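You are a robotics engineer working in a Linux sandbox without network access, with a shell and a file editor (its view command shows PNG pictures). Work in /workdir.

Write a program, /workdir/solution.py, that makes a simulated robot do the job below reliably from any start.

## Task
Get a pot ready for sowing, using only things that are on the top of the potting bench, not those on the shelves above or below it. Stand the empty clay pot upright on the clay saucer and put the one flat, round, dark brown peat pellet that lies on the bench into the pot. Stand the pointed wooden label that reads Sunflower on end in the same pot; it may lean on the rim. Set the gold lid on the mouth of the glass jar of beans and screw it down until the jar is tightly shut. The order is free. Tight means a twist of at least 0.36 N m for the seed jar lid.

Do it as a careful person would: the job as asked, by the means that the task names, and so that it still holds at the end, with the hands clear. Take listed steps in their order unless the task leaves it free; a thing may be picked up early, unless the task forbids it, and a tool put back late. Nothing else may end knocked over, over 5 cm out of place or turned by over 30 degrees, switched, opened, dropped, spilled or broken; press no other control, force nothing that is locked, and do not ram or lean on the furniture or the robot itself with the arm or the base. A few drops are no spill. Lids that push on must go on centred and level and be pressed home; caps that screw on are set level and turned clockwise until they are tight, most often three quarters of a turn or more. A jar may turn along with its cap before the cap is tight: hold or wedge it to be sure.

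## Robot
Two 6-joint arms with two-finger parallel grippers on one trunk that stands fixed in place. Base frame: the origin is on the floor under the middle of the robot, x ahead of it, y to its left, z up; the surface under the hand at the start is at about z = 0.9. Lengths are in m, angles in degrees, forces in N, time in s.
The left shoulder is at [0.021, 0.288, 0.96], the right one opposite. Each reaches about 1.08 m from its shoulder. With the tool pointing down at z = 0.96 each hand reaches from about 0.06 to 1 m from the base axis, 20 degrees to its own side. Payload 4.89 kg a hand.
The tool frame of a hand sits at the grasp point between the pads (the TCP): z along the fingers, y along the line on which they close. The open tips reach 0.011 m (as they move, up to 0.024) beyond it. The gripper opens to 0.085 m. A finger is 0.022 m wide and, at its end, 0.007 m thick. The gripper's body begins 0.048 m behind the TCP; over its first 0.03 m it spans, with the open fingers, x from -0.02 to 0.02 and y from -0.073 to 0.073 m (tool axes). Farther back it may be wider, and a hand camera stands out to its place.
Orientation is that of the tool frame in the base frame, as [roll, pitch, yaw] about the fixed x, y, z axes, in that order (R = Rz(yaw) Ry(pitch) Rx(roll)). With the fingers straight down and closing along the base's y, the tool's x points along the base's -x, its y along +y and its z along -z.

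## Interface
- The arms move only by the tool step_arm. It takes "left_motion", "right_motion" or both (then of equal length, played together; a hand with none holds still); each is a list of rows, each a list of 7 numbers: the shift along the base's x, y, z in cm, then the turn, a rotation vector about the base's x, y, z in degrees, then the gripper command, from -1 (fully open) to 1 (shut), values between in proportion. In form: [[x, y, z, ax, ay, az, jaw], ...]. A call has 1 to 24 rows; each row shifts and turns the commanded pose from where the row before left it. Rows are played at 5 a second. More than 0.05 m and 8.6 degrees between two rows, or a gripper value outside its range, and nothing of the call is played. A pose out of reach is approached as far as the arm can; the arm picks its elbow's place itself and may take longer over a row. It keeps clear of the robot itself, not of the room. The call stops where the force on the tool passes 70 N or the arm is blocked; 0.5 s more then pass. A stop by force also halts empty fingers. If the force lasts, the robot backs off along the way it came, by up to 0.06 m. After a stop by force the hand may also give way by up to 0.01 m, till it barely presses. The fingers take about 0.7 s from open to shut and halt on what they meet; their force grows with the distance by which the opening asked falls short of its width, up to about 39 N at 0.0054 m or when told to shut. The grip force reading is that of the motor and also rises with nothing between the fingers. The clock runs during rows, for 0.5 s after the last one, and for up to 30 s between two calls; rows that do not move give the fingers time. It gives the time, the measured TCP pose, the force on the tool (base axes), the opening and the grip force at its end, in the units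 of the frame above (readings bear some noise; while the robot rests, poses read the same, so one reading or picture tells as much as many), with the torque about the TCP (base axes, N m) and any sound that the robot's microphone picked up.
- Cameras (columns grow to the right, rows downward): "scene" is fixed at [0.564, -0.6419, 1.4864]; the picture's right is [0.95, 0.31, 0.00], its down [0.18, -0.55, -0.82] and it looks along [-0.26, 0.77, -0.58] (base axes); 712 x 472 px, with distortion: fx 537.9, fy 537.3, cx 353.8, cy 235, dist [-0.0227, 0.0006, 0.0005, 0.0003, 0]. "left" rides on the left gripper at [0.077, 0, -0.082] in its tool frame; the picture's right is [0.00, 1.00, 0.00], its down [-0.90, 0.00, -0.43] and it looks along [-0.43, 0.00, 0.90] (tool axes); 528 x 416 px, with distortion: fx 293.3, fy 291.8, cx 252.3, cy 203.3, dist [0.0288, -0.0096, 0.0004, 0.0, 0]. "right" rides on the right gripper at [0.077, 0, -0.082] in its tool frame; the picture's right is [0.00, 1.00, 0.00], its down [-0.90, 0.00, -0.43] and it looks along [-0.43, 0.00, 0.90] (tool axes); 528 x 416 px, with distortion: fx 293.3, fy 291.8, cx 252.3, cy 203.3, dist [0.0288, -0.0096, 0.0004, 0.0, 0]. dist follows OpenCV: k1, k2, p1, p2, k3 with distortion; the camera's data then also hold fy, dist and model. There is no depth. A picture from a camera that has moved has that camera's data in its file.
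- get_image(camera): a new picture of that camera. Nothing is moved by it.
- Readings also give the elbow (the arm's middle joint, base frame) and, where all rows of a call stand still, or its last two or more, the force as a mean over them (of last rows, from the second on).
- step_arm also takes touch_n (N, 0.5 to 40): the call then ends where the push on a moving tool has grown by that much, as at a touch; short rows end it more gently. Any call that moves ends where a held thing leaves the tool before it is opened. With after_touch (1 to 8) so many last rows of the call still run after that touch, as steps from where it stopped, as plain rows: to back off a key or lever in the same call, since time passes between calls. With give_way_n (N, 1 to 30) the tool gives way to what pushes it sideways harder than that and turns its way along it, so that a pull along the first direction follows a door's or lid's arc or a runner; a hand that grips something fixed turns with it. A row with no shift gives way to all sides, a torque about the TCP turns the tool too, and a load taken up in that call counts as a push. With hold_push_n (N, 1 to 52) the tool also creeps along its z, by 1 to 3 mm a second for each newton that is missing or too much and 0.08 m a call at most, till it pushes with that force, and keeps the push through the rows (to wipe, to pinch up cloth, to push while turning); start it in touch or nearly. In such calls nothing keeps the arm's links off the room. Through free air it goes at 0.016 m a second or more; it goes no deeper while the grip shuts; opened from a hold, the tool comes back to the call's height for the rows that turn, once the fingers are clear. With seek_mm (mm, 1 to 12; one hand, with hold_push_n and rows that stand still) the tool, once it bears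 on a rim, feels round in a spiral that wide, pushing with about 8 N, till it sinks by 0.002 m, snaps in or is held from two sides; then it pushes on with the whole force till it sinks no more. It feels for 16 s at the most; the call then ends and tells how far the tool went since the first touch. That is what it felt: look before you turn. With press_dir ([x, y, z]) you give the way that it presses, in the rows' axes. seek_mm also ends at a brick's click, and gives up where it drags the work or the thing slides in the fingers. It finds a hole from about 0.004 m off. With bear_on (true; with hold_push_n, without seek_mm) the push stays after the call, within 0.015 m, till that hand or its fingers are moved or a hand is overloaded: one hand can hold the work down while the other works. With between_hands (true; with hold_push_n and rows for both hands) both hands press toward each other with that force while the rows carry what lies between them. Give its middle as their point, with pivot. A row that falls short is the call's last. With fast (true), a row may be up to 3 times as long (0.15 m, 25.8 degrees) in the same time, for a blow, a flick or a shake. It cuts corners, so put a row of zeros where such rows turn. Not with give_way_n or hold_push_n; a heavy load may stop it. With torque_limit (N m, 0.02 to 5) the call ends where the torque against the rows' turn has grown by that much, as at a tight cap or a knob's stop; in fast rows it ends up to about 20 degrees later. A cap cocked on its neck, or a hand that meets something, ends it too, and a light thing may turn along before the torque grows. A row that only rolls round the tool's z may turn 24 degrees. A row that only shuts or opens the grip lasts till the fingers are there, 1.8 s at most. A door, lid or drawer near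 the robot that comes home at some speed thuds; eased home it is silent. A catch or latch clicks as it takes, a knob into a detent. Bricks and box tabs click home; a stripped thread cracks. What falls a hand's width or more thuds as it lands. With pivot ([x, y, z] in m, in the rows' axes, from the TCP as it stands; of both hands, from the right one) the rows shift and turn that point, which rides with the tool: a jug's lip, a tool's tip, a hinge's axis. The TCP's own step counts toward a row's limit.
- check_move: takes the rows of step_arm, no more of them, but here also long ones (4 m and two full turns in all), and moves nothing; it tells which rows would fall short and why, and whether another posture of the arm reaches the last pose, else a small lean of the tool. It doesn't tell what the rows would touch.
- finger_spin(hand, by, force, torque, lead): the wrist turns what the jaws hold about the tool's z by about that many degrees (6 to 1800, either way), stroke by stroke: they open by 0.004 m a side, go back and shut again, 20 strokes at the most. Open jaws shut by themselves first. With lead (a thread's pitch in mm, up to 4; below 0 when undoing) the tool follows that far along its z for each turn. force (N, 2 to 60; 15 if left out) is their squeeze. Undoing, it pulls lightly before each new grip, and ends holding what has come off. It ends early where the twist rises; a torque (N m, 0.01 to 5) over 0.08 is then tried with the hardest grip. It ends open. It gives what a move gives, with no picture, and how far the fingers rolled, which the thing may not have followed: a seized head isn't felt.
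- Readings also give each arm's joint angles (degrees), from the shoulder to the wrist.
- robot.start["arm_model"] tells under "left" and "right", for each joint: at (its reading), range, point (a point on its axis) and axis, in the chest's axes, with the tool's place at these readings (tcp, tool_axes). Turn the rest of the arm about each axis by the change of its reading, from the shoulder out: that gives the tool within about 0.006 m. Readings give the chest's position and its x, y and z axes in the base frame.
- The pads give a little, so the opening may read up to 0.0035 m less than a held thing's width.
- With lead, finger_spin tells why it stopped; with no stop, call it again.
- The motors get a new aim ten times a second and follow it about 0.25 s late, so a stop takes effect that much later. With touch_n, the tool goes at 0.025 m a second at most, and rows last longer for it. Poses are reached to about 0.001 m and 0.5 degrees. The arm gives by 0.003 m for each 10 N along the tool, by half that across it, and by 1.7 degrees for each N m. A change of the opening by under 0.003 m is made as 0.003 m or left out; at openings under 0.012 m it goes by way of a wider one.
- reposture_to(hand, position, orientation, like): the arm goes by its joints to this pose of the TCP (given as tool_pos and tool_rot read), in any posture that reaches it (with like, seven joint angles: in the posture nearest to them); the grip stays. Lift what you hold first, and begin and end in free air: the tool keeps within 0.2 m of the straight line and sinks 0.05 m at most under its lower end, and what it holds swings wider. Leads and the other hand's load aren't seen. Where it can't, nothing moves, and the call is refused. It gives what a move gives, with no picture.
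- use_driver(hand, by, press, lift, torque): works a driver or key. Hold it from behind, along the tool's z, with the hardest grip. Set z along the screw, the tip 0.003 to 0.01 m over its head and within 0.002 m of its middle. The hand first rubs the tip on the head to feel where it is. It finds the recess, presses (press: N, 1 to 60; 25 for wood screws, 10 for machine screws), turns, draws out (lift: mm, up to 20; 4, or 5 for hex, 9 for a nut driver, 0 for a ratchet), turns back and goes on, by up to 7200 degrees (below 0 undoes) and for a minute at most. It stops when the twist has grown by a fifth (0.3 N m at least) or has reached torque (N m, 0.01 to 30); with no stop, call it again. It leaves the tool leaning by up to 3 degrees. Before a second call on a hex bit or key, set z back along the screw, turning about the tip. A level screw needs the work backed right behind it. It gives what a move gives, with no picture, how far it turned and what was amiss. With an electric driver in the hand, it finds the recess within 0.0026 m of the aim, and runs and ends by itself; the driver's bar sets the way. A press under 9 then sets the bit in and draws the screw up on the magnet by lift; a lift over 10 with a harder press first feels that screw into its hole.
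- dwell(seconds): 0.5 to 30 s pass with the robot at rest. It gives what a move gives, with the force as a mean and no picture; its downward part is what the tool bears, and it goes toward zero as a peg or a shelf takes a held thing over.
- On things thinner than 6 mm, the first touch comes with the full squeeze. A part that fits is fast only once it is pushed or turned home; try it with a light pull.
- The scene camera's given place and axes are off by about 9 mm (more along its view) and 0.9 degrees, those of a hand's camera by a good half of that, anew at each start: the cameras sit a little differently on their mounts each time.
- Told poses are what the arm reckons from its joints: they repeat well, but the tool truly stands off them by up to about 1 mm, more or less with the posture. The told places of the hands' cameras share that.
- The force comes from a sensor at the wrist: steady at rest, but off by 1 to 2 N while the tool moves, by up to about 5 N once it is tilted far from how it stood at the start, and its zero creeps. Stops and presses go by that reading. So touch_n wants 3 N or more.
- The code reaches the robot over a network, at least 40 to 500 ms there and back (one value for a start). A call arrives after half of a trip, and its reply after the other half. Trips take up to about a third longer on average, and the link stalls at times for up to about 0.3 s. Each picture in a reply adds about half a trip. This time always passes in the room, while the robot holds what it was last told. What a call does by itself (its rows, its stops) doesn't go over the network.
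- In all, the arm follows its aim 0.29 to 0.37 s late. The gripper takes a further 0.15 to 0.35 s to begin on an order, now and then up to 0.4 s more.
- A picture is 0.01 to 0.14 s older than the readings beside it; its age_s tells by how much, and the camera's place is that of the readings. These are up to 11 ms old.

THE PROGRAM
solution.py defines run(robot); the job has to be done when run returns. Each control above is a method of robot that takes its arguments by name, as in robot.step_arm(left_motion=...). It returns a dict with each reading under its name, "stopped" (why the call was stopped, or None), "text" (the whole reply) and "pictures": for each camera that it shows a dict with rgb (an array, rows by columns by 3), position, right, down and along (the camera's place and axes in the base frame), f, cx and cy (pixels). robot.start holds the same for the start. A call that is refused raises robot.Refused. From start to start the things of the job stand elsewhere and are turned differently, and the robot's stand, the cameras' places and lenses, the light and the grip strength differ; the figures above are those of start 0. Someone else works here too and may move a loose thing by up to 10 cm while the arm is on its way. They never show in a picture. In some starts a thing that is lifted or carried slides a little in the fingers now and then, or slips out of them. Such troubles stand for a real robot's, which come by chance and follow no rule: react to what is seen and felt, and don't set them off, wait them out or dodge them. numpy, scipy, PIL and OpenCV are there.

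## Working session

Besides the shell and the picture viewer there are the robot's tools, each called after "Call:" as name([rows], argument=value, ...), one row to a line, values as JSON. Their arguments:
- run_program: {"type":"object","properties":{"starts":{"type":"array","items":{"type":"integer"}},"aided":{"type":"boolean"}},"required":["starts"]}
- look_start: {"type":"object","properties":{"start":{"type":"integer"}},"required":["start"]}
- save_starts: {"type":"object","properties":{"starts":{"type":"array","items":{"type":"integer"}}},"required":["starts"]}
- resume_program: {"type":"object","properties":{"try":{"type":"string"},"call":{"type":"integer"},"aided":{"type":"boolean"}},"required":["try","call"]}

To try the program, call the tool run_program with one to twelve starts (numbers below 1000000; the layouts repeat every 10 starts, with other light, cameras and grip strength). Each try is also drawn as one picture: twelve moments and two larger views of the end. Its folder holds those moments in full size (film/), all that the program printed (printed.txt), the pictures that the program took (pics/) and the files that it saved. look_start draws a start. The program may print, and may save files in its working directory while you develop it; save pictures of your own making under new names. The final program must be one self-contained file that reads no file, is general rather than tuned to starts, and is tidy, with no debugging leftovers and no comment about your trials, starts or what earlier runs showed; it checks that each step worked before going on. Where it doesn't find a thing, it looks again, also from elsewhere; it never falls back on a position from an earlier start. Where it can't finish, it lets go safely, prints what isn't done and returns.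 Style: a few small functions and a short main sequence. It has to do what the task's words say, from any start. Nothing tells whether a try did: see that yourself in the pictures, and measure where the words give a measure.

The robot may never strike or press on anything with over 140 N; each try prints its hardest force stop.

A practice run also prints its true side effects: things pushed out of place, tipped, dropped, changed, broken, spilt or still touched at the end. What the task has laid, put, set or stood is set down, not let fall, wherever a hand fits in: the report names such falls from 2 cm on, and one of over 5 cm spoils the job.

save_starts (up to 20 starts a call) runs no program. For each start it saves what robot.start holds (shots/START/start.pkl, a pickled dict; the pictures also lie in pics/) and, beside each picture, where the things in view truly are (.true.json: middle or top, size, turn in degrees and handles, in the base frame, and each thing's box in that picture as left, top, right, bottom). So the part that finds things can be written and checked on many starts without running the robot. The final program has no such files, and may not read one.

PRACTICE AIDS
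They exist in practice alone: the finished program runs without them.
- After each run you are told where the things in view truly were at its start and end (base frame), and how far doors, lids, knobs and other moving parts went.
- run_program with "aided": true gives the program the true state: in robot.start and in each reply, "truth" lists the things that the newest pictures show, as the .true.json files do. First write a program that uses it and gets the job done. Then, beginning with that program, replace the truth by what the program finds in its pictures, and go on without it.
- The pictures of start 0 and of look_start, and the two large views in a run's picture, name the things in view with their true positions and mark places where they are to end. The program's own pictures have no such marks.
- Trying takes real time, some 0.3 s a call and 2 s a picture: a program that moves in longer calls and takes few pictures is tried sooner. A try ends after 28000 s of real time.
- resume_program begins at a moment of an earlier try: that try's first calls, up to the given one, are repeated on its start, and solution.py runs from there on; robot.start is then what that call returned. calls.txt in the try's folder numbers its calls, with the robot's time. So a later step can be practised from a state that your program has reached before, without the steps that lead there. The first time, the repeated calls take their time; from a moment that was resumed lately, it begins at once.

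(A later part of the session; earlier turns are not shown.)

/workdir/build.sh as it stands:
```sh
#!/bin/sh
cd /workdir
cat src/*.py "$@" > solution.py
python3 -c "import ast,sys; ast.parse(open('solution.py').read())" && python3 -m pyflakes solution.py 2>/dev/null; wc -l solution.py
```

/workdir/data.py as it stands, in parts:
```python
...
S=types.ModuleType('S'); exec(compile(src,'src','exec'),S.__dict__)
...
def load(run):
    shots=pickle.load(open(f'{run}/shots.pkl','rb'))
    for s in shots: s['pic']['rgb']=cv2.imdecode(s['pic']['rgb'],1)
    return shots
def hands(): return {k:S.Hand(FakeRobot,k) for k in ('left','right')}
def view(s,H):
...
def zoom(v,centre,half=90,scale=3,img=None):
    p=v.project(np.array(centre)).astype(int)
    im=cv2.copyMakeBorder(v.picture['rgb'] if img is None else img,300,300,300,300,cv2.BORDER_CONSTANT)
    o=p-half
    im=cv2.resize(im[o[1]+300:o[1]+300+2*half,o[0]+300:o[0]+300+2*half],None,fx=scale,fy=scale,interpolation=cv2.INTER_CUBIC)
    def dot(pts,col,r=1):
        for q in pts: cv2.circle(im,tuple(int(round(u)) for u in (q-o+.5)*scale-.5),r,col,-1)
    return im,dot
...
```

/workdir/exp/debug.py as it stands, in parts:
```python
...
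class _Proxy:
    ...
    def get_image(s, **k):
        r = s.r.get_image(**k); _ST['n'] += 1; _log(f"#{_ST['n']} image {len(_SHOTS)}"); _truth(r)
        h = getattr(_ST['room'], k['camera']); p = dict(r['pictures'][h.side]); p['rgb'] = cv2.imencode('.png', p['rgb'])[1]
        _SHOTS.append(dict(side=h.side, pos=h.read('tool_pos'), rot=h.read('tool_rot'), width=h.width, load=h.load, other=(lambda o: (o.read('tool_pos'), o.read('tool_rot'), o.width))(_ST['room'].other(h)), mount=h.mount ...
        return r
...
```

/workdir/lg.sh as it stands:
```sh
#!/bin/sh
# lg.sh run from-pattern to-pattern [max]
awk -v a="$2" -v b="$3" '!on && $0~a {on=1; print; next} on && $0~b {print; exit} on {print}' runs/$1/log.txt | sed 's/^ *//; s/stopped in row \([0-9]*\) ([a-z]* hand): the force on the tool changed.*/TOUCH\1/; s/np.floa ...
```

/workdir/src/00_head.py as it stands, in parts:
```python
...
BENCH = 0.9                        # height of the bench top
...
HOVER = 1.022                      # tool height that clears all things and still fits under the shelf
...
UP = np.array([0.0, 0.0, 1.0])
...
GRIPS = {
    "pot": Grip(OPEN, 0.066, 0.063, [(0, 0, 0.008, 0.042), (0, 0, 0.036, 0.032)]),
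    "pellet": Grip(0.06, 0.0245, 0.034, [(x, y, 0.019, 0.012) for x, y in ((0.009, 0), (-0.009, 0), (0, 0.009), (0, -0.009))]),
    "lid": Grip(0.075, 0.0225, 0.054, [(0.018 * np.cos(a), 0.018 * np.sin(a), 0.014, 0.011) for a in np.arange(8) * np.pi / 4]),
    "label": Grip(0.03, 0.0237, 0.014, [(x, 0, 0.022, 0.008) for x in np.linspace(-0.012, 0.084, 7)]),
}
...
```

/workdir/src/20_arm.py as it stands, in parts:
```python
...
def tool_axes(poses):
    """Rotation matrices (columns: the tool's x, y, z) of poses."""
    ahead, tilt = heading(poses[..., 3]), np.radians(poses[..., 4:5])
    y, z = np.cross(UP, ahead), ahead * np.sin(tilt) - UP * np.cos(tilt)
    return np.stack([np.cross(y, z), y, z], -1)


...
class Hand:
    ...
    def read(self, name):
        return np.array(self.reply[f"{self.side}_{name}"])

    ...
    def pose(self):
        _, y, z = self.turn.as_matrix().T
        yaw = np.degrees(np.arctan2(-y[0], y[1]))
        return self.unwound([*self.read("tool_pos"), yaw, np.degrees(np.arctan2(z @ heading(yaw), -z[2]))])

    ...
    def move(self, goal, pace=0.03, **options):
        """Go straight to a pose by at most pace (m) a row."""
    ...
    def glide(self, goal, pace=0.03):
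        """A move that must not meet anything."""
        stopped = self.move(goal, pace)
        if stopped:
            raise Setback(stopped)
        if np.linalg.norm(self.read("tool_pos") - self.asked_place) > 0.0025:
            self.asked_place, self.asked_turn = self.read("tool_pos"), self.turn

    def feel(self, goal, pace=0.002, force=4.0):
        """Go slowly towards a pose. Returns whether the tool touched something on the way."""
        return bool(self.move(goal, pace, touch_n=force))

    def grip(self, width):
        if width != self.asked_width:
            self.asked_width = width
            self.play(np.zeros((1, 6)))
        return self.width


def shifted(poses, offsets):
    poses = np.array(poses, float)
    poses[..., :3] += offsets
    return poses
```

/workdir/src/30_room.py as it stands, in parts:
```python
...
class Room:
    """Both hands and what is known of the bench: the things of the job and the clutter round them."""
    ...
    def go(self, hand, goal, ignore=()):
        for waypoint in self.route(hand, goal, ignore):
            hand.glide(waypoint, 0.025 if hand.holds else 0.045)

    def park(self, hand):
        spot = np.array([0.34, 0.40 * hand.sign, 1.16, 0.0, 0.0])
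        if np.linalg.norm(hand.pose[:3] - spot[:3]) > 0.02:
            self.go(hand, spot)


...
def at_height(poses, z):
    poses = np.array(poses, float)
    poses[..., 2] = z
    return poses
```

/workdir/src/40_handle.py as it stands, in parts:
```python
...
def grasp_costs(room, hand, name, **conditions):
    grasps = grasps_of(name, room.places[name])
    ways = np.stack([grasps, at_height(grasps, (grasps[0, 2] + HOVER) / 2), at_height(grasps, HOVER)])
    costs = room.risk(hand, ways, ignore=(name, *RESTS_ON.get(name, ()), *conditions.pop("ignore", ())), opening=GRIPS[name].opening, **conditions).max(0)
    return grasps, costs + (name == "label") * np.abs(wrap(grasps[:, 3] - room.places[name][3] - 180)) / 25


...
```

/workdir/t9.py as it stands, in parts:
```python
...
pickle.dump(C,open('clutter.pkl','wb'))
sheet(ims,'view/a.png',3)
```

View /workdir/start0/pics/000_scene.png

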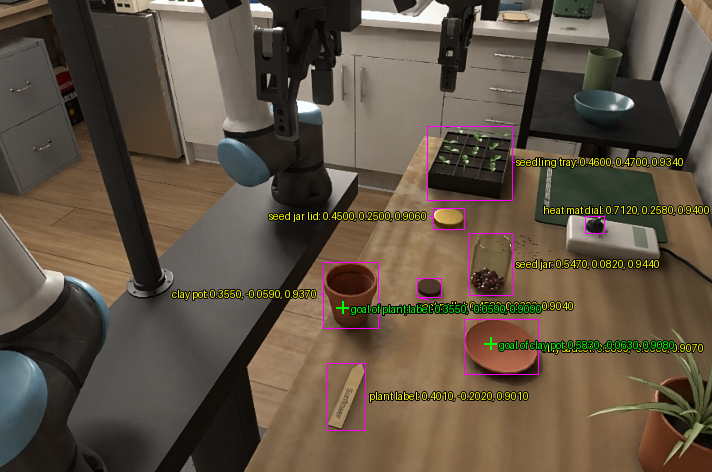

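```bash
cd /workdir && ls runs | tail -30 && cat data.py && cat t11.py && ls runs/012_start8 runs/012_start8/film; nproc; free -g
```

```text
005_start0
006_start0
007_start1
007_start10
007_start11
007_start12
007_start2
007_start3
007_start4
007_start5
007_start6
007_start7
007_start8
007_start9
008_start0
008_start1
009_start0
009_start1
009_start2
009_start7
009_start9
010_start9
011_start9
012_start3
012_start4
012_start5
012_start6
012_start8
013_start0
014_start7
import pickle, glob, cv2, numpy as np, types, sys
src=''.join(open(f).read() for f in sorted(glob.glob('/workdir/src/*.py')))
S=types.ModuleType('S'); exec(compile(src,'src','exec'),S.__dict__)
class FakeRobot: start={}
def load(run):
    shots=pickle.load(open(f'{run}/shots.pkl','rb'))
    for s in shots: s['pic']['rgb']=cv2.imdecode(s['pic']['rgb'],1)
    return shots
def hands(): return {k:S.Hand(FakeRobot,k) for k in ('left','right')}
def view(s,H):
    h=H[s['side']]; h.reply={f"{h.side}_tool_pos":s['pos'],f"{h.side}_tool_rot":s['rot'],f"{h.side}_grip_width":s['width']}
    h.load=s.get('load',np.zeros((0,4)))
    c,r,_=h.balls(h.pose); balls=list(zip(c,r+0.005))
    if 'other' in s:
        o=H['left' if h.side=='right' else 'right']; o.reply=dict(zip([f"{o.side}_tool_pos",f"{o.side}_tool_rot",f"{o.side}_grip_width"],s['other'])); o.load=np.zeros((0,4))
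        c,r,_=o.balls(o.pose); balls+=list(zip(c,r))
    if 'mount' in s: h.mount=s['mount']; h.calibrated=bool(np.any(s['mount']))
    return S.View(s['pic'],h,balls)
RUNS=sorted(glob.glob('/workdir/runs/007_*'),key=lambda r:int(r.split('start')[1]))

def zoom(v,centre,half=90,scale=3,img=None):
    p=v.project(np.array(centre)).astype(int)
    im=cv2.copyMakeBorder(v.picture['rgb'] if img is None else img,300,300,300,300,cv2.BORDER_CONSTANT)
    o=p-half
    im=cv2.resize(im[o[1]+300:o[1]+300+2*half,o[0]+300:o[0]+300+2*half],None,fx=scale,fy=scale,interpolation=cv2.INTER_CUBIC)
    def dot(pts,col,r=1):
        for q in pts: cv2.circle(im,tuple(int(round(u)) for u in (q-o+.5)*scale-.5),r,col,-1)
    return im,dot
def grey(m,lo=-.3,hi=1.3): return np.repeat(np.clip((m-lo)/(hi-lo)*255,0,255).astype(np.uint8)[...,None],3,-1)

def fake_room(r,C=None):
    C=C or pickle.load(open('/workdir/clutter.pkl','rb'))
    room=S.Room(FakeRobot); room.clutter,pl=C[r]; room.places={k:np.array(v) for k,v in pl.items()}
    for h in (room.left,room.right): put(h,[0.34,0.4*h.sign,1.16,0,0])
    return room
def put(h,pose,w=0.085):
    from scipy.spatial.transform import Rotation
    pose=np.array(pose,float)
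    h.reply={f"{h.side}_tool_pos":pose[:3],f"{h.side}_tool_rot":Rotation.from_matrix(S.tool_axes(pose)).as_euler('xyz',degrees=True),f"{h.side}_grip_width":w}
from data import *
import sys
def sheet(run, idx, out, cols=3, scale=1.0):
    shots=load(run); ims=[]
    for i in idx:
        im=shots[i]['pic']['rgb'].copy()
        cv2.putText(im,f"{i} {shots[i]['side'][0]} {shots[i]['tag']}",(5,15),0,0.5,(255,255,0),1)
        ims.append(cv2.resize(im,None,fx=scale,fy=scale,interpolation=cv2.INTER_AREA))
    while len(ims)%cols: ims.append(np.zeros_like(ims[0]))
    cv2.imwrite(out,np.vstack([np.hstack(ims[i:i+cols]) for i in range(0,len(ims),cols)])[...,::-1])
if __name__=='__main__':
    sheet(sys.argv[1],[int(v) for v in sys.argv[3].split(',')],sys.argv[2],int(sys.argv[4]) if len(sys.argv)>4 else 3, float(sys.argv[5]) if len(sys.argv)>5 else 1.0)
runs/012_start8:
calls.txt
film
film.png
log.txt
pics
printed.txt
shots.pkl
solution.py

runs/012_start8/film:
00_0s.png
01_20s.png
02_45s.png
03_64s.png
04_83s.png
05_100s.png
06_128s.png
07_154s.png
08_184s.png
09_218s.png
10_272s.png
11_312s.png
2
               total        used        free      shared  buff/cache   available
Mem:               3           0           3           0           0           3
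Swap:              0           0           0
```

```bash
cd /workdir && cat > t13.py <<'E'
import glob,re,sys,ast,numpy as np
for f in sorted(glob.glob(sys.argv[1]+'/log.txt')):
    last={}; call=''; held=set()
    out=[]
    for l in open(f):
        s=l.strip()
        if s.startswith('#'): call=s[:60]
        if 'left the tool' in s or 'heard' in s and 'thud' in s: out.append('   LOST '+s[:230])
        m=re.match(r'\* (\w+) (\(.*\))',s)
        if m:
            v=np.array(ast.literal_eval(m[2]))
            if m[1] not in last: out.append(f'   first {m[1]} {v} after {call}')
            last[m[1]]=v
    print(f); print('\n'.join(out))
E
python3 t13.py 'runs/01[0-2]*' | cut -c1-250; W=170 ./lg.sh 012_start5 "> stand_label" "zzzz" 70
```

```text
runs/012_start3/log.txt
   first jar [ 4.85e-01  2.50e-02  9.00e-01 -1.42e+02  0.00e+00] after #57 t105 r n1  [0.4748 0.0244 0.9419] [-0.1 51.9] w 0.0595 F
   first lid [   0.501    0.249    0.9   -180.       0.   ] after #66 t118 l n1  [0.4997 0.2488 0.9226] [50.2 -0.1] w 0.0576 F
   first pot [ 4.14e-01 -1.10e-01  9.00e-01  1.47e+02  0.00e+00] after #126 t228 r n1  [ 0.4135 -0.1103  0.9662] [ 0.1 -0.2] w 0.07
   first pellet [   0.482   -0.212    0.9   -132.       0.   ] after #150 t266 r n1  [ 0.4809 -0.2128  0.9247] [20.1  0. ] w 0.03
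   first label [   0.573   -0.243    0.9   -110.       0.   ] after #176 t308 r n1  [ 0.5608 -0.2759  0.9239] [-110.5   -0. ] w 
runs/012_start4/log.txt
   first jar [ 5.18e-01 -1.70e-02  9.00e-01  1.28e+02  0.00e+00] after #57 t119 r n1  [ 0.5146 -0.0262  0.9421] [69.9 52. ] w 0.058
   first lid [  0.449   0.201   0.9   180.      0.   ] after #66 t133 l n1  [0.4502 0.2005 0.9223] [39.8  0.1] w 0.058 F 
   first pot [ 0.351 -0.097  0.9    4.     0.   ] after #126 t254 r n1  [ 0.3511 -0.0975  0.9669] [69.8 -0. ] w 0.07
   first pellet [  0.382  -0.175   0.9   -77.      0.   ] after #150 t294 r n1  [ 0.3819 -0.1752  0.9245] [69.8  0.3] w 0.03
   first label [   0.376   -0.32     0.9   -174.       0.   ] after #176 t342 r n1  [ 0.3401 -0.3238  0.9243] [-174.8    0.3] w 
runs/012_start5/log.txt
   first jar [5.59e-01 8.70e-02 9.00e-01 1.09e+02 0.00e+00] after #53 t90 r n1  [0.5484 0.0892 0.9414] [-9.9 51.9] w 0.0576 F 
   first lid [   0.451    0.249    0.9   -180.       0.   ] after #62 t101 l n1  [0.4513 0.2501 0.9221] [39.9  0.1] w 0.058 F 
   first pot [ 3.87e-01 -1.14e-01  9.00e-01 -1.30e+02  0.00e+00] after #122 t208 r n1  [ 0.3946 -0.1148  0.9667] [-9.8  0.2] w 0.06
   first pellet [ 4.68e-01  7.90e-02  9.20e-01 -1.49e+02  0.00e+00] after #144 t236 r n3  [0.468  0.0789 0.9443] [-9.8 -0.1] w 0.0396 
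   first label [  0.39  -0.22   0.9  137.     0.  ] after #168 t270 r n1  [ 0.3626 -0.195   0.9243] [136.5  -0.2] w 0.
   LOST #173 t282 r n21 {'touch_n': 3.0} [ 0.5896 -0.0404  1.061 ] [19.9 71.9] w 0.0088 F [0.7, 1.5, 1.3] Tz -0.1 stopped in row 9 (right hand): the held thing left the tool; the commanded pose is now the measured one
runs/012_start6/log.txt
   first jar [  0.582   0.135   0.9   108.      0.   ] after #55 t121 r n1  [0.5719 0.1351 0.942 ] [-0.2 52.1] w 0.0567 F
   first lid [  0.451   0.25    0.9   180.      0.   ] after #74 t159 l n1  [0.4503 0.2501 0.9229] [-40.1  -0.3] w 0.058 
   first pot [   0.389   -0.246    0.9   -122.       0.   ] after #132 t289 r n1  [ 0.3971 -0.246   0.9671] [-0.8  0. ] w 0.06
   first pellet [  0.583  -0.198   0.9   142.      0.   ] after #153 t326 r n1  [ 0.5823 -0.1985  0.9248] [0.1 0. ] w 0.0397
   first label [ 0.642 -0.284  0.9   88.     0.   ] after #174 t367 r n1  [ 0.6432 -0.2481  0.9239] [87.8  0.2] w 0.01
runs/012_start8/log.txt
   first pot [  0.425  -0.146   0.9   124.      0.   ] after #19 t32 r n7  [ 0.5328 -0.2387  1.0214] [10.  0.] w 0.0853 F
   first jar [7.11e-01 9.10e-02 9.00e-01 1.07e+02 0.00e+00] after #53 t94 r n1  [0.6997 0.0888 0.9327] [10.4 51.3] w 0.0596 F 
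   first lid [  0.499   0.25    0.92  180.      0.   ] after #65 t110 l n3  [0.4983 0.2489 0.942 ] [39.9 -0. ] w 0.058 F 
> stand_label
> look_into_pot
> locate pot (-12.0, 0.058)
#158 t254 r n1 [0.6404 -0.0503 1.0213] [-9.8 -12.2] w 0.0851 F [-0.9, 0.0, 0.1] Tz 0.01 
#159 image 34
> notice pot
= seen pot [0.5842 -0.0409 0.905 0.] fit 1.00 seen 1.00 err [-0.8 1.1]
= seen pot [0.5842 -0.0409 0.905 0.] fit 1.00 seen 1.00 err [-0.8 1.1]
= seen pot [0.5842 -0.0409 0.905 0.] fit 1.00 seen 1.00 err [-0.8 1.1]
> reach_for label
> locate label (0.0, 0.0)
#160 t257 r n7 [0.394 -0.2203 1.0215] [-9.8 -0.1] w 0.0851 F [-0.6, 0.0, 0.6] Tz 0.0 
#161 image 35
> notice label
= seen label [0.3878 -0.2215 0.9 316.2981] fit 1.00 seen 1.00 err [-0.2 0.5]
= seen label [0.3878 -0.2215 0.9 316.2981] fit 1.00 seen 1.00 err [-0.2 0.5]
> locate label (0.0, 0.0)
#162 t258 r n2 [0.3875 -0.2204 0.9633] [-9.8 -0.2] w 0.0848 F [-0.6, 0.0, 0.9] Tz 0.01 
#163 image 36
> notice label
= seen label [0.3875 -0.2214 0.9 316.3087] fit 1.00 seen 1.00 err [-0.5 0.6]
= seen label [0.3875 -0.2214 0.9 316.3087] fit 1.00 seen 1.00 err [-0.5 0.6]
#164 t260 r n1 [0.3875 -0.2204 0.9634] [-9.8 -0.1] w 0.0304 F [-0.8, -0.1, 1.2] Tz 0.01 
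#165 t266 r n23 [0.3622 -0.1946 0.9521] [136.6 -0.2] w 0.0304 F [-0.3, -0.6, 0.1] Tz 0.01 
#166 t267 r n1 [0.3623 -0.1955 0.929] [136.5 -0.2] w 0.0304 F [-0.6, 0.3, 0.5] Tz 0.01 
#167 t269 r n10 {'touch_n': 4.0} [0.3624 -0.1949 0.9235] [136.5 -0.2] w 0.0304 F [-1.0, 0.1, 0.7] Tz 0.01 TOUCH9
> close_on label
#168 t270 r n1 [0.3626 -0.195 0.9243] [136.5 -0.2] w 0.018 F [-0.3, 1.0, 3.1] Tz 0.02 
* label (0.39, -0.22, 0.9, 137.0, 0)
#169 t272 r n3 [0.3623 -0.1951 0.9445] [136.5 -0.3] w 0.018 F [-1.1, 0.6, 1.1] Tz -0.01 
* label (0.39, -0.22, 0.92, 137.0, 1)
#170 t275 r n9 [0.4576 -0.1359 0.966] [83.5 11.5] w 0.018 F [0.2, -0.2, 1.3] Tz 0.02 
* label (0.454, -0.167, 0.919, 83.0, 14)
#171 t278 r n10 [0.5444 -0.061 1.0783] [29.1 43.1] w 0.018 F [0.3, 0.0, -0.1] Tz 0.04 
* label (0.536, -0.066, 0.994, 29.0, 46)
#172 t280 r n5 [0.5894 -0.0405 1.0915] [19.8 72.] w 0.018 F [0.4, 1.2, 0.4] Tz -0.06 
* label (0.602, -0.036, 0.995, 20.0, 74)
#173 t282 r n21 {'touch_n': 3.0} [0.5896 -0.0404 1.061] [19.9 71.9] w 0.0088 F [0.7, 1.5, 1.3] Tz -0.1 stopped in row 9 (right hand): the held thing left the tool; the co
* label (0.597, -0.039, 0.915, -3.0, 51)
! Setback the label is not in the hand
> let_go
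> let_go
> release [(0.5896), (-0.0404), 0.9, (199.91484502899226)]
#174 t283 r n1 [0.5895 -0.0404 1.0607] [19.9 71.9] w 0.0295 F [0.4, 1.2, 1.2] Tz -0.06 
#175 t285 r n5 [0.5236 -0.064 1.0641] [19.9 72.] w 0.0295 F [1.0, 2.2, 0.9] Tz -0.17 
#176 t286 r n1 [0.5236 -0.0644 1.0643] [19.9 71.9] w 0.0851 F [1.0, 1.8, -0.2] Tz -0.12 
> stand_label
! Setback no room to take the label
> let_go
> let_go
#177 t288 r n5 [0.4574 -0.0883 1.068] [19.9 72.] w 0.0851 F [0.5, 1.7, 0.1] Tz -0.13 
#178 t292 r n12 [0.3398 -0.4 1.1596] [-0.2 0.1] w 0.0851 F [-0.6, 0.6, 1.1] Tz 0.0 
```

```bash
cd /workdir && cat > t14.py <<'E'
# in-hand pose of what is held, per call
import glob,re,sys,ast,numpy as np
from data import S
H={'pot':0.037,'lid':0.006,'pellet':0.0045,'label':None}
for f in sorted(glob.glob(sys.argv[1]+'/log.txt')):
    held=None; pose={}; print(f); line=''
    for l in open(f):
        s=l.strip()
        m=re.match(r'#(\d+) t(\d+) ([lr]) n\d+ (\{.*?\})? ?\[(.*?)\] \[(.*?)\] w ([\d.]+)',s)
        if m: n=m[1]; side=m[3]; pose=np.array([float(v) for v in (m[5]+' '+m[6]).split()]); w=m[7]
        if s.startswith('> close_on'):
            if line: print(line)
            held=s.split()[-1]; line=f'  {held}:'
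        if s.startswith('> release'): held=None
        m=re.match(r'\* (\w+) (\(.*\))',s)
        if m and m[1]==held:
            v=np.array(ast.literal_eval(m[2]),float)
            c=v[:3].copy()
            if held=='label': c[2]+=0.055*np.sin(np.radians(v[4]))+0.0015*np.cos(np.radians(v[4]))
            else: c[2]+=H[held]
            d=(c-pose[:3])@S.tool_axes(pose)*1000
            line+=f' #{n}({d[0]:.0f},{d[1]:.0f},{d[2]:.0f}|{v[4]-abs(pose[4]) if held=="label" else v[4]:.0f})'
    print(line)
E
python3 t14.py 'runs/012*'; python3 t14.py 'runs/009*'
```

```text
runs/012_start3/log.txt
  lid: #66(-1,-1,17|0) #67(-1,-0,17|0) #68(-2,-0,17|0) #69(-1,0,17|0) #70(-1,0,17|0) #71(-1,0,17|0) #72(-1,0,17|0)
  pot: #126(-1,0,29|0)
  pot: #129(-2,-0,29|0) #130(-1,0,29|0) #131(-1,0,29|0) #133(-1,0,29|0) #134(-1,0,29|0)
  pellet: #150(-1,0,20|0) #151(-2,0,21|0) #152(-2,0,21|3) #153(-1,-0,23|5) #154(-2,0,25|12) #156(-2,-0,23|6) #157(-2,-0,23|6) #158(-1,0,20|0) #159(-1,0,20|0)
  label: #176(35,-0,22|0) #177(34,-0,23|0) #178(35,0,23|-0) #179(35,0,23|-0) #180(34,0,23|-0) #181(34,-0,23|-0)
runs/012_start4/log.txt
  lid: #66(1,1,16|0) #67(1,1,16|0) #68(1,-0,16|0) #69(1,0,16|0) #70(1,0,16|0) #71(0,0,16|0) #72(1,1,17|0)
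  pot: #126(-0,0,30|0)
  pot: #130(-1,0,30|0) #131(-0,0,30|0) #133(-1,-0,31|0) #134(-1,-0,30|0)
  pellet: #150(-0,-0,20|0) #151(0,-0,19|0) #152(-0,-0,21|1) #153(0,0,24|7) #154(-1,0,26|12) #156(-1,0,26|12) #157(-0,0,21|3) #158(1,0,20|0) #159(1,0,20|0)
  label: #176(36,-1,23|-0) #177(36,-1,22|-0) #178(36,-0,23|-1) #179(36,-0,24|2) #180(39,0,26|2) #181(38,-0,26|2)
runs/012_start5/log.txt
  lid: #62(1,-1,16|0) #63(1,-1,17|0) #64(1,-1,17|0) #65(1,-1,16|0) #66(1,-1,16|0) #67(1,-1,17|0) #68(1,-2,17|1)
  pot: #122(8,-1,30|0) #123(8,-0,30|0) #124(8,-0,30|0) #126(8,-1,29|0) #127(7,-1,30|0)
  pellet: #144(-0,0,20|0) #145(-1,-0,26|12) #146(-1,0,26|11) #147(-1,-1,25|12) #149(0,-0,23|6) #150(0,-0,21|3) #151(0,0,20|0) #152(0,0,21|0)
  label: #168(37,-1,23|-0) #169(37,-1,22|1) #170(37,0,25|2) #171(37,-0,25|3) #172(37,-0,26|2) #173(95,-1,39|-21)
runs/012_start6/log.txt
  lid: #74(-1,0,17|0) #75(-0,0,16|0) #76(-0,0,16|0) #77(-1,-0,17|0) #78(-1,0,17|0) #79(-1,0,17|0) #80(-1,0,20|4)
  pot: #132(8,-0,30|0) #133(8,0,31|0) #134(7,1,31|0) #134(7,-0,31|0) #136(8,0,30|0) #137(8,0,30|0)
  pellet: #153(-1,0,20|0) #154(-0,-0,20|0) #155(-1,-0,27|12) #155(-2,-0,26|12) #157(-0,0,21|0) #158(-0,0,20|0)
  label: #174(36,-0,22|-0) #175(36,0,22|-0) #176(37,0,22|0) #177(36,-0,23|-0) #178(37,0,23|-0) #179(36,-0,22|-0)
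runs/012_start8/log.txt
  lid: #65(-1,0,16|0) #66(-1,0,16|0) #67(-1,0,16|0) #68(-1,0,16|0) #69(-1,-0,16|0)
runs/009_start0/log.txtTraceback (most recent call last):
  File "/workdir/t14.py", line 10, in <module>
    if m: n=m[1]; side=m[3]; pose=np.array([float(v) for v in (m[5]+' '+m[6]).split()]); w=m[7]
                                            ~~~~~^^^
ValueError: could not convert string to float: '-0.]'
```

```bash
cd /workdir && cat > exp/e8.py <<'E'


# ---- experiment: how well the label's fingertip grip holds at two squeezes
_N = {'clay pot': 'pot', 'clay saucer': 'saucer', 'peat pellet': 'pellet', 'plant label': 'label', 'seed jar': 'jar', 'seed jar lid': 'lid'}
_T = {}
def _truth(r):
    for t in r.get('truth', []):
        if t['name'] in _N and 0.8 < t['centre'][2] < 1.3 and abs(t['centre'][1]) < 0.65: _T[_N[t['name']]] = t
def run(robot):
    room = Room(robot); hand = room.right; _truth(robot.start)
    def refresh():
        _truth(robot.get_image(camera='right'))
        for n, t in _T.items(): room.places[n] = np.array([*t['centre'][:2], BENCH, t['yaw'] + 180])
    refresh(); room.park(room.left)
    def rel(name):
        _truth(hand.reply); p = hand.pose; t = _T[name]
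        d = (np.array(t['centre']) - p[:3]) @ tool_axes(p) * 1000
        return f"{d[0]:.0f},{d[2]:.0f}|{t['tilt'] - abs(p[4]):.0f}"
    for name, asked in (('label', 0.0165), ('label', 0.009), ('label', 0.0165), ('label', 0.009)):
        try:
            hand.grip(GRIPS[name].opening)
            room.go(hand, np.r_[room.places[name][:2], HOVER, 0, 0]); refresh()
            grasps, costs = grasp_costs(room, hand, name); g = grasps[costs.argmin()]
            room.go(hand, shifted(g, 0.028 * UP)); hand.glide(shifted(g, 0.005 * UP)); hand.feel(shifted(g, -0.004 * UP), 0.001)
            hand.grip(asked); base = hand.pose; line = f"{name} {asked} w{hand.width} f{hand.read('finger_force')} t{hand.reply['t']:.0f}: {rel(name)}"
            hand.glide(shifted(base, 0.02 * UP), 0.008); line += ' ' + rel(name)
            for k in range(4):
                for dz, tilt in ((0.05, 20), (0.02, 0)):
                    hand.move(shifted(base, dz * UP) + [0, 0, 0, 0, tilt], 0.008); line += ' ' + rel(name) + ('' if hand.width > 0.0172 else ' w%.4f' % hand.width)
                if hand.width < 0.0172: break
            hand.feel(shifted(base, -0.002 * UP), 0.004); hand.grip(0.03); hand.glide(at_height(hand.pose, HOVER)); refresh()
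            print(line)
        except Setback as e: print('setback', e); break
E
./build.sh exp/e8.py
```

```text
1140 solution.py
```

Call:
run_program(starts=[4,5,3,15,20,21], aided=true)

```text
start 4: the program ran to its end; ended at 178 s after 86 calls; force stops 0; side effects: none; picture: runs/015_start4/film.png
truly, at the start (base frame, m): clay pot middle [0.351, -0.097, 0.937], turned -2.0 degrees; clay saucer middle [0.596, -0.189, 0.907], turned 29.0 degrees; peat pellet middle [0.381, -0.175, 0.904], turned -76.0 degrees; plant label middle [0.376, -0.326, 0.901], turned 177.0 degrees; seed jar middle [0.519, -0.017, 0.944], turned 128.0 degrees; seed jar lid middle [0.45, 0.2, 0.906], turned -180.0 degrees; garden trowel middle [0.478, -0.43, 0.913], turned -172.0 degrees; heat mat dial middle [0.712, 0.208, 0.94], turned to -60.0 degrees (shut -60.0, open 60.0); seedling tray middle [0.46, 0.42, 0.934], turned -180.0 degrees; bag sealer press arm middle [0.704, -0.6, 1.065], turned to -32.0 degrees (shut -32.0, open 0.0); heat mat middle [0.73, 0.348, 0.916], turned -90.0 degrees; spider plant middle [0.789, -0.223, 0.975], turned -180.0 degrees
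truly, at the end (base frame, m): clay pot middle [0.351, -0.097, 0.937], turned -2.0 degrees; clay saucer middle [0.596, -0.189, 0.907], turned 29.0 degrees; peat pellet middle [0.381, -0.175, 0.904], turned -76.0 degrees; plant label middle [0.376, -0.308, 0.901], turned -172.0 degrees; seed jar middle [0.519, -0.017, 0.944], turned 128.0 degrees; garden trowel middle [0.478, -0.43, 0.913], turned -172.0 degrees; seedling tray middle [0.46, 0.42, 0.934], turned -180.0 degrees; seed jar lid middle [0.45, 0.2, 0.906], turned -180.0 degrees; seed pouch middle [0.43, -0.63, 0.901], its own corners [[0.467, -0.562, 0.9], [0.382, -0.569, 0.9], [0.393, -0.698, 0.9], [0.478, -0.691, 0.9]], 100% lying open
truly, parts that move: heat mat dial turns from -60 (shut) to 60 (open) degrees: -60 at the start, -60 to -60 on the way, -60 at the end; bag sealer press arm turns from -32 (shut) to 0 (open) degrees: -32 at the start, -32 to -32 on the way, -32 at the end
label 0.0165 w0.018 f20.0 t21: 35,22|-0 35,23|1 35,22|-0 35,23|1 35,23|0 35,23|-0 35,23|0 35,23|-0 35,22|-0 35,25|3
label 0.009 w0.018 f25.7 t66: 34,22|-0 35,23|-0 35,23|1 34,23|1 34,23|1 35,23|1 34,23|1 35,26|4 35,26|4 34,26|4
label 0.0165 w0.018 f20.2 t110: 38,22|-0 38,23|-0 37,22|-0 38,23|-0 37,23|0 38,22|-0 38,23|0 37,23|-0 38,23|-0 37,23|-0
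label 0.009 w0.018 f29.6 t155: 35,24|-0 35,23|-0 34,23|0 35,23|-0 35,23|0 34,23|-0 34,23|0 34,22|-0 34,22|0 35,23|-0

start 5: the program ran to its end; ended at 127 s after 79 calls; force stops 0; side effects: none; picture: runs/015_start5/film.png
truly, at the start (base frame, m): clay pot middle [0.394, -0.115, 0.937], turned -115.0 degrees; clay saucer middle [0.592, -0.043, 0.907], turned 3.0 degrees; peat pellet middle [0.467, 0.079, 0.904], turned -149.0 degrees; plant label middle [0.388, -0.222, 0.901], turned 136.0 degrees; seed jar middle [0.559, 0.086, 0.944], turned 109.0 degrees; seed jar lid middle [0.45, 0.25, 0.906], turned 180.0 degrees
truly, at the end (base frame, m): clay pot middle [0.394, -0.115, 0.937], turned -115.0 degrees; clay saucer middle [0.592, -0.043, 0.907], turned 3.0 degrees; peat pellet middle [0.467, 0.079, 0.904], turned -149.0 degrees; plant label middle [0.372, -0.234, 0.901], turned 108.0 degrees; seed jar middle [0.559, 0.086, 0.944], turned 109.0 degrees; garden trowel middle [0.477, -0.381, 0.913], turned -172.0 degrees; seedling tray middle [0.46, 0.47, 0.934], turned 180.0 degrees; seed jar lid middle [0.45, 0.25, 0.906], turned 180.0 degrees; seed pouch middle [0.43, -0.58, 0.901], its own corners [[0.466, -0.512, 0.9], [0.382, -0.519, 0.9], [0.393, -0.649, 0.9], [0.478, -0.641, 0.9]], 100% lying open; spider plant middle [0.789, -0.173, 0.975], turned 180.0 degrees
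label 0.0165 w0.018 f19.1 t15: 36,22|-0 37,23|1 37,23|1 37,23|1 37,23|1 37,23|1 37,23|1 37,23|1 37,23|1 37,23|1
label 0.009 w0.018 f21.8 t47: 36,22|-0 36,23|-0 35,23|0 35,23|-0 36,23|0 35,23|-0 35,23|0 35,23|-0 35,23|-0 35,23|-0
label 0.0165 w0.018 f19.3 t78: 36,22|-0 36,23|-0 36,22|0 36,23|-0 35,22|-0 36,22|1 36,23|0 36,23|1 36,22|-0 36,22|-0
label 0.009 w0.018 f22.0 t109: 36,22|-0 36,23|-0 36,22|0 36,23|-0 36,26|4 36,26|4 36,26|4 36,27|4 36,27|4 36,26|4

start 3: the program ran to its end; ended at 143 s after 73 calls; force stops 0; side effects: none; picture: runs/015_start3/film.png
truly, at the start (base frame, m): clay pot middle [0.414, -0.109, 0.937], turned 147.0 degrees; clay saucer middle [0.633, -0.019, 0.907], turned -17.0 degrees; peat pellet middle [0.482, -0.212, 0.904], turned -131.0 degrees; plant label middle [0.574, -0.244, 0.901], turned -110.0 degrees; seed jar middle [0.485, 0.026, 0.944], turned -142.0 degrees; garden trowel middle [0.527, -0.381, 0.913], turned -172.0 degrees; seed jar lid middle [0.5, 0.25, 0.906], turned 180.0 degrees
truly, at the end (base frame, m): clay pot middle [0.414, -0.109, 0.937], turned 147.0 degrees; clay saucer middle [0.633, -0.019, 0.907], turned -17.0 degrees; peat pellet middle [0.482, -0.212, 0.904], turned -131.0 degrees; plant label middle [0.66, -0.259, 0.901], turned -148.0 degrees; seed jar middle [0.485, 0.026, 0.944], turned -142.0 degrees; garden trowel middle [0.527, -0.381, 0.913], turned -172.0 degrees; spider plant middle [0.839, -0.173, 0.975], turned 180.0 degrees; bag sealer press arm middle [0.754, -0.55, 1.065], turned to -32.0 degrees (shut -32.0, open 0.0); seedling tray middle [0.51, 0.47, 0.934], turned 180.0 degrees; bag sealer middle [0.76, -0.49, 0.945], turned 180.0 degrees; seed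 jar lid middle [0.5, 0.25, 0.906], turned 180.0 degrees; seed pouch middle [0.48, -0.58, 0.901], its own corners [[0.516, -0.512, 0.9], [0.432, -0.519, 0.9], [0.443, -0.649, 0.9], [0.528, -0.641, 0.9]], 100% lying open; bag sealer cord middle [0.96, -0.439, 0.95]; hand brush middle [0.569, -0.67, 0.939], turned 180.0 degrees
truly, parts that move: bag sealer press arm turns from -32 (shut) to 0 (open) degrees: -32 at the start, -32 to -32 on the way, -32 at the end
label 0.0165 w0.0163 f0.2 t18: 52,23|-0 52,43|-0 74,52|-20 w0.0160 52,43|-0 w0.0160
label 0.009 w0.0179 f37.6 t44: 34,23|-0 35,22|-0 35,23|-0 35,22|-0 35,23|-0 35,22|-0 35,22|-0 35,22|-0 35,23|-0 35,23|-0
label 0.0165 w0.0179 f17.4 t83: 37,22|-0 37,23|-0 37,22|-0 37,22|-0 37,22|-0 37,23|-0 36,23|-0 37,22|-0 36,23|-0 37,22|-0
label 0.009 w0.0179 f36.9 t121: 37,22|-0 36,23|-1 36,23|-0 37,23|-0 37,23|-0 36,22|-0 36,22|-0 37,22|-0 37,23|-0 37,23|-0

start 15: the program ran to its end; ended at 155 s after 79 calls; force stops 0; side effects: none; picture: runs/015_start15/film.png
truly, at the start (base frame, m): clay pot middle [0.394, -0.115, 0.937], turned -115.0 degrees; clay saucer middle [0.592, -0.043, 0.907], turned 3.0 degrees; peat pellet middle [0.467, 0.079, 0.904], turned -149.0 degrees; plant label middle [0.388, -0.222, 0.901], turned 136.0 degrees; seed jar middle [0.559, 0.086, 0.944], turned 109.0 degrees; seed jar lid middle [0.45, 0.25, 0.906], turned -180.0 degrees; plant label middle [0.768, -0.221, 1.361], turned -91.0 degrees; peat pellet middle [0.772, 0.011, 1.364], turned -92.0 degrees; garden trowel middle [0.478, -0.38, 0.913], turned -172.0 degrees
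truly, at the end (base frame, m): clay pot middle [0.394, -0.115, 0.937], turned -115.0 degrees; clay saucer middle [0.592, -0.043, 0.907], turned 3.0 degrees; peat pellet middle [0.467, 0.079, 0.904], turned -149.0 degrees; plant label middle [0.376, -0.237, 0.901], turned 110.0 degrees; seed jar middle [0.559, 0.086, 0.944], turned 109.0 degrees; garden trowel middle [0.478, -0.38, 0.913], turned -172.0 degrees; seedling tray middle [0.46, 0.47, 0.934], turned -180.0 degrees; seed jar lid middle [0.45, 0.25, 0.906], turned -180.0 degrees; spider plant middle [0.789, -0.173, 0.975], turned -180.0 degrees
label 0.0165 w0.0179 f20.6 t18: 38,22|-0 39,22|-0 38,23|-0 38,23|-0 39,22|-0 38,22|-0 39,23|0 38,23|-0 39,23|-0 39,23|-0
label 0.009 w0.0179 f30.4 t56: 38,22|-0 38,23|-0 39,23|-0 38,23|-0 38,23|-0 38,23|-0 38,23|-0 38,23|-0 38,23|-0 38,23|-0
label 0.0165 w0.0179 f20.5 t95: 37,22|-0 37,23|-0 37,23|0 37,23|-0 37,23|0 37,23|-0 37,23|-0 36,23|-0 37,23|0 37,23|-0
label 0.009 w0.0179 f31.1 t133: 38,22|-0 37,23|-0 37,23|-0 37,22|-0 37,22|-0 38,23|-0 38,23|0 37,22|-0 38,23|-0 38,23|-0

start 20: the program ran to its end; ended at 125 s after 79 calls; force stops 0; side effects: none; picture: runs/015_start20/film.png
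truly, at the start (base frame, m): clay pot middle [0.355, -0.059, 0.937], turned -105.0 degrees; clay saucer middle [0.583, -0.063, 0.907], turned 156.0 degrees; peat pellet middle [0.458, 0.039, 0.904], turned -153.0 degrees; plant label middle [0.401, -0.202, 0.901], turned -90.0 degrees; seed jar middle [0.547, 0.082, 0.944], turned -62.0 degrees; seed jar lid middle [0.45, 0.25, 0.906], turned -180.0 degrees; peat pellet middle [0.774, 0.108, 1.364], turned -90.0 degrees; garden trowel middle [0.478, -0.38, 0.913], turned -172.0 degrees; heat mat dial middle [0.712, 0.258, 0.94], turned to -60.0 degrees (shut -60.0, open 60.0); spider plant middle [0.789, -0.173, 0.975], turned -180.0 degrees; seedling tray middle [0.46, 0.47, 0.934], turned -180.0 degrees
truly, at the end (base frame, m): clay pot middle [0.355, -0.059, 0.937], turned -105.0 degrees; clay saucer middle [0.583, -0.063, 0.907], turned 156.0 degrees; peat pellet middle [0.458, 0.039, 0.904], turned -153.0 degrees; plant label middle [0.394, -0.213, 0.901], turned -109.0 degrees; seed jar middle [0.547, 0.082, 0.944], turned -62.0 degrees; garden trowel middle [0.478, -0.38, 0.913], turned -172.0 degrees; seedling tray middle [0.46, 0.47, 0.934], turned -180.0 degrees; seed jar lid middle [0.45, 0.25, 0.906], turned -180.0 degrees; seed pouch middle [0.43, -0.58, 0.901], its own corners [[0.467, -0.512, 0.9], [0.382, -0.519, 0.9], [0.393, -0.648, 0.9], [0.478, -0.641, 0.9]], 100% lying open; spider plant middle [0.789, -0.173, 0.975], turned -180.0 degrees; bag sealer middle [0.71, -0.49, 0.945], turned 180.0 degrees
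truly, parts that move: heat mat dial turns from -60 (shut) to 60 (open) degrees: -60 at the start, -60 to -60 on the way, -60 at the end
label 0.0165 w0.018 f20.3 t14: 36,22|-0 36,22|-0 37,22|-0 36,22|1 36,22|-0 36,22|-0 36,24|2 36,24|2 36,27|6 36,28|6
label 0.009 w0.018 f28.7 t45: 37,22|-0 37,22|-0 37,23|-0 37,23|-0 37,22|-0 36,22|1 37,23|0 37,22|-0 37,23|1 37,23|-0
label 0.0165 w0.018 f20.3 t76: 37,22|-0 37,23|-0 37,22|-0 38,24|2 37,24|2 38,24|2 37,24|2 37,24|2 37,24|2 38,24|2
label 0.009 w0.018 f34.7 t106: 36,22|-0 36,22|-0 36,22|-0 36,22|1 37,23|-0 36,22|1 36,23|-0 36,25|3 36,25|2 27,48|-5 w0.0085

start 21: the program ran to its end; ended at 151 s after 78 calls; force stops 0; side effects: none; picture: runs/015_start21/film.png
truly, at the start (base frame, m): clay pot middle [0.319, -0.152, 0.937], turned -49.0 degrees; clay saucer middle [0.678, 0.051, 0.907], turned -108.0 degrees; peat pellet middle [0.601, -0.06, 0.904], turned -12.0 degrees; plant label middle [0.556, -0.304, 0.901], turned 149.0 degrees; seed jar middle [0.461, -0.095, 0.944], turned 11.0 degrees; seed jar lid middle [0.4, 0.2, 0.906], turned -180.0 degrees; heat mat dial middle [0.662, 0.208, 0.94], turned to -60.0 degrees (shut -60.0, open 60.0); garden trowel middle [0.428, -0.43, 0.913], turned -172.0 degrees; spider plant middle [0.739, -0.223, 0.975], turned -180.0 degrees; bag sealer press arm middle [0.654, -0.6, 1.065], turned to -32.0 degrees (shut -32.0, open 0.0); heat mat middle [0.68, 0.348, 0.916], turned -90.0 degrees; seedling tray middle [0.41, 0.42, 0.934], turned -180.0 degrees; bag sealer middle [0.66, -0.54, 0.945], turned 180.0 degrees; heat mat plug middle [0.89, 0.15, 1.1], turned -90.0 degrees
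truly, at the end (base frame, m): clay pot middle [0.319, -0.152, 0.937], turned -49.0 degrees; clay saucer middle [0.678, 0.051, 0.907], turned -108.0 degrees; peat pellet middle [0.601, -0.06, 0.904], turned -12.0 degrees; plant label middle [0.592, -0.226, 0.901], turned 161.0 degrees; seed jar middle [0.461, -0.095, 0.944], turned 11.0 degrees; spider plant middle [0.739, -0.223, 0.975], turned -180.0 degrees; seedling tray middle [0.41, 0.42, 0.934], turned -180.0 degrees; garden trowel middle [0.428, -0.43, 0.913], turned -172.0 degrees; seed jar lid middle [0.4, 0.2, 0.906], turned -180.0 degrees; plant label middle [0.718, -0.271, 1.361], turned -91.0 degrees; plant label middle [0.754, -0.271, 1.361], turned -87.0 degrees; bag sealer middle [0.66, -0.54, 0.945], turned 180.0 degrees; heat mat dial middle [0.662, 0.208, 0.94], turned to -60.0 degrees (shut -60.0, open 60.0); heat mat middle [0.68, 0.348, 0.916], turned -90.0 degrees
truly, parts that move: heat mat dial turns from -60 (shut) to 60 (open) degrees: -60 at the start, -60 to -60 on the way, -60 at the end; bag sealer press arm turns from -32 (shut) to 0 (open) degrees: -32 at the start, -32 to -32 on the way, -32 at the end
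label 0.0165 w0.0167 f0.4 t18: 25,23|-0 25,43|-0 48,61|-20 w0.0167 26,43|-0 w0.0167
label 0.009 w0.018 f15.8 t47: 38,22|-0 38,23|-0 38,23|-0 39,22|-0 39,22|0 39,23|-0 39,22|0 38,23|-0 39,23|0 38,23|1
label 0.0165 w0.018 f2.3 t88: 38,22|-0 39,23|-0 38,22|0 39,23|-0 39,23|-0 39,23|-0 39,22|0 39,22|-0 39,22|0 38,23|-0
label 0.009 w0.018 f16.4 t129: 38,22|-0 39,23|-0 39,22|0 39,23|-0 39,22|0 39,23|-0 39,22|0 39,23|-0 39,22|-0 39,22|-0
```

```bash
cd /workdir && cat > t15.py <<'E'
from data import *
rows=[]
for run in ['012_start3','012_start4','012_start5','012_start6']:
    shots=load('runs/'+run); H=hands(); ims=[]
    for i,s in enumerate(shots):
        v=view(s,H)
        t=s['truth']
        if s['tag'] and 'pot' in s['tag'] and t['pot'][2]>0.902 and np.hypot(*(v.eye[:2]-t['pot'][:2]))<0.02:
            im,dot=zoom(v,[*t['pot'][:2],0.95],half=110,scale=1); cv2.putText(im,f"{run[-1]}:{i}",(3,15),0,0.5,(255,255,0),1); ims.append(im)
    ims=(ims+[np.zeros_like(ims[0])]*6)[:6]; rows.append(np.hstack(ims))
cv2.imwrite('view/a.png',np.vstack(rows)[...,::-1])
E
python3 t15.py
```

```text
Traceback (most recent call last):
  File "/workdir/t15.py", line 4, in <module>
    shots=load('runs/'+run); H=hands(); ims=[]
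                               ~~~~~^^
  File "/workdir/data.py", line 9, in hands
    def hands(): return {k:S.Hand(FakeRobot,k) for k in ('left','right')}
                           ~~~~~~^^^^^^^^^^^^^
  File "src", line 442, in __init__
  File "src", line 451, in read
KeyError: 'left_tool_pos'
```

View /workdir/view/a.png

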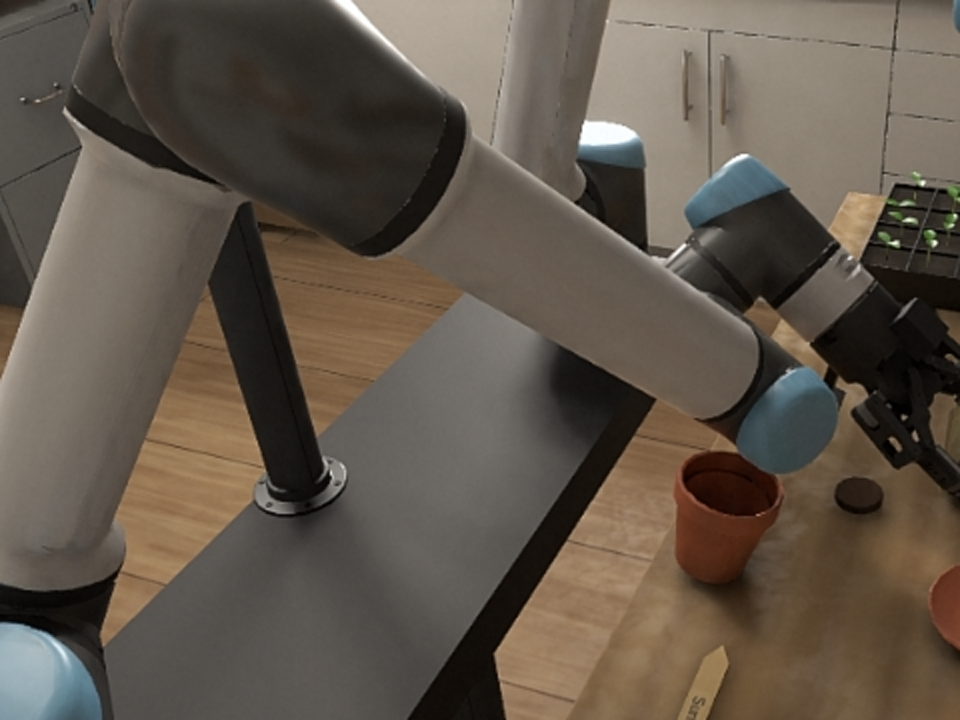

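```bash
cd /workdir && sed -i 's/^class FakeRobot: start={}/class FakeRobot: start={f"{s}_{k}":v for s in ("left","right") for k,v in (("tool_pos",[0.4,0,1.2]),("tool_rot",[180,0,180]),("grip_width",0.085))}/' data.py && python3 t15.py
```

```text
(no output)
```

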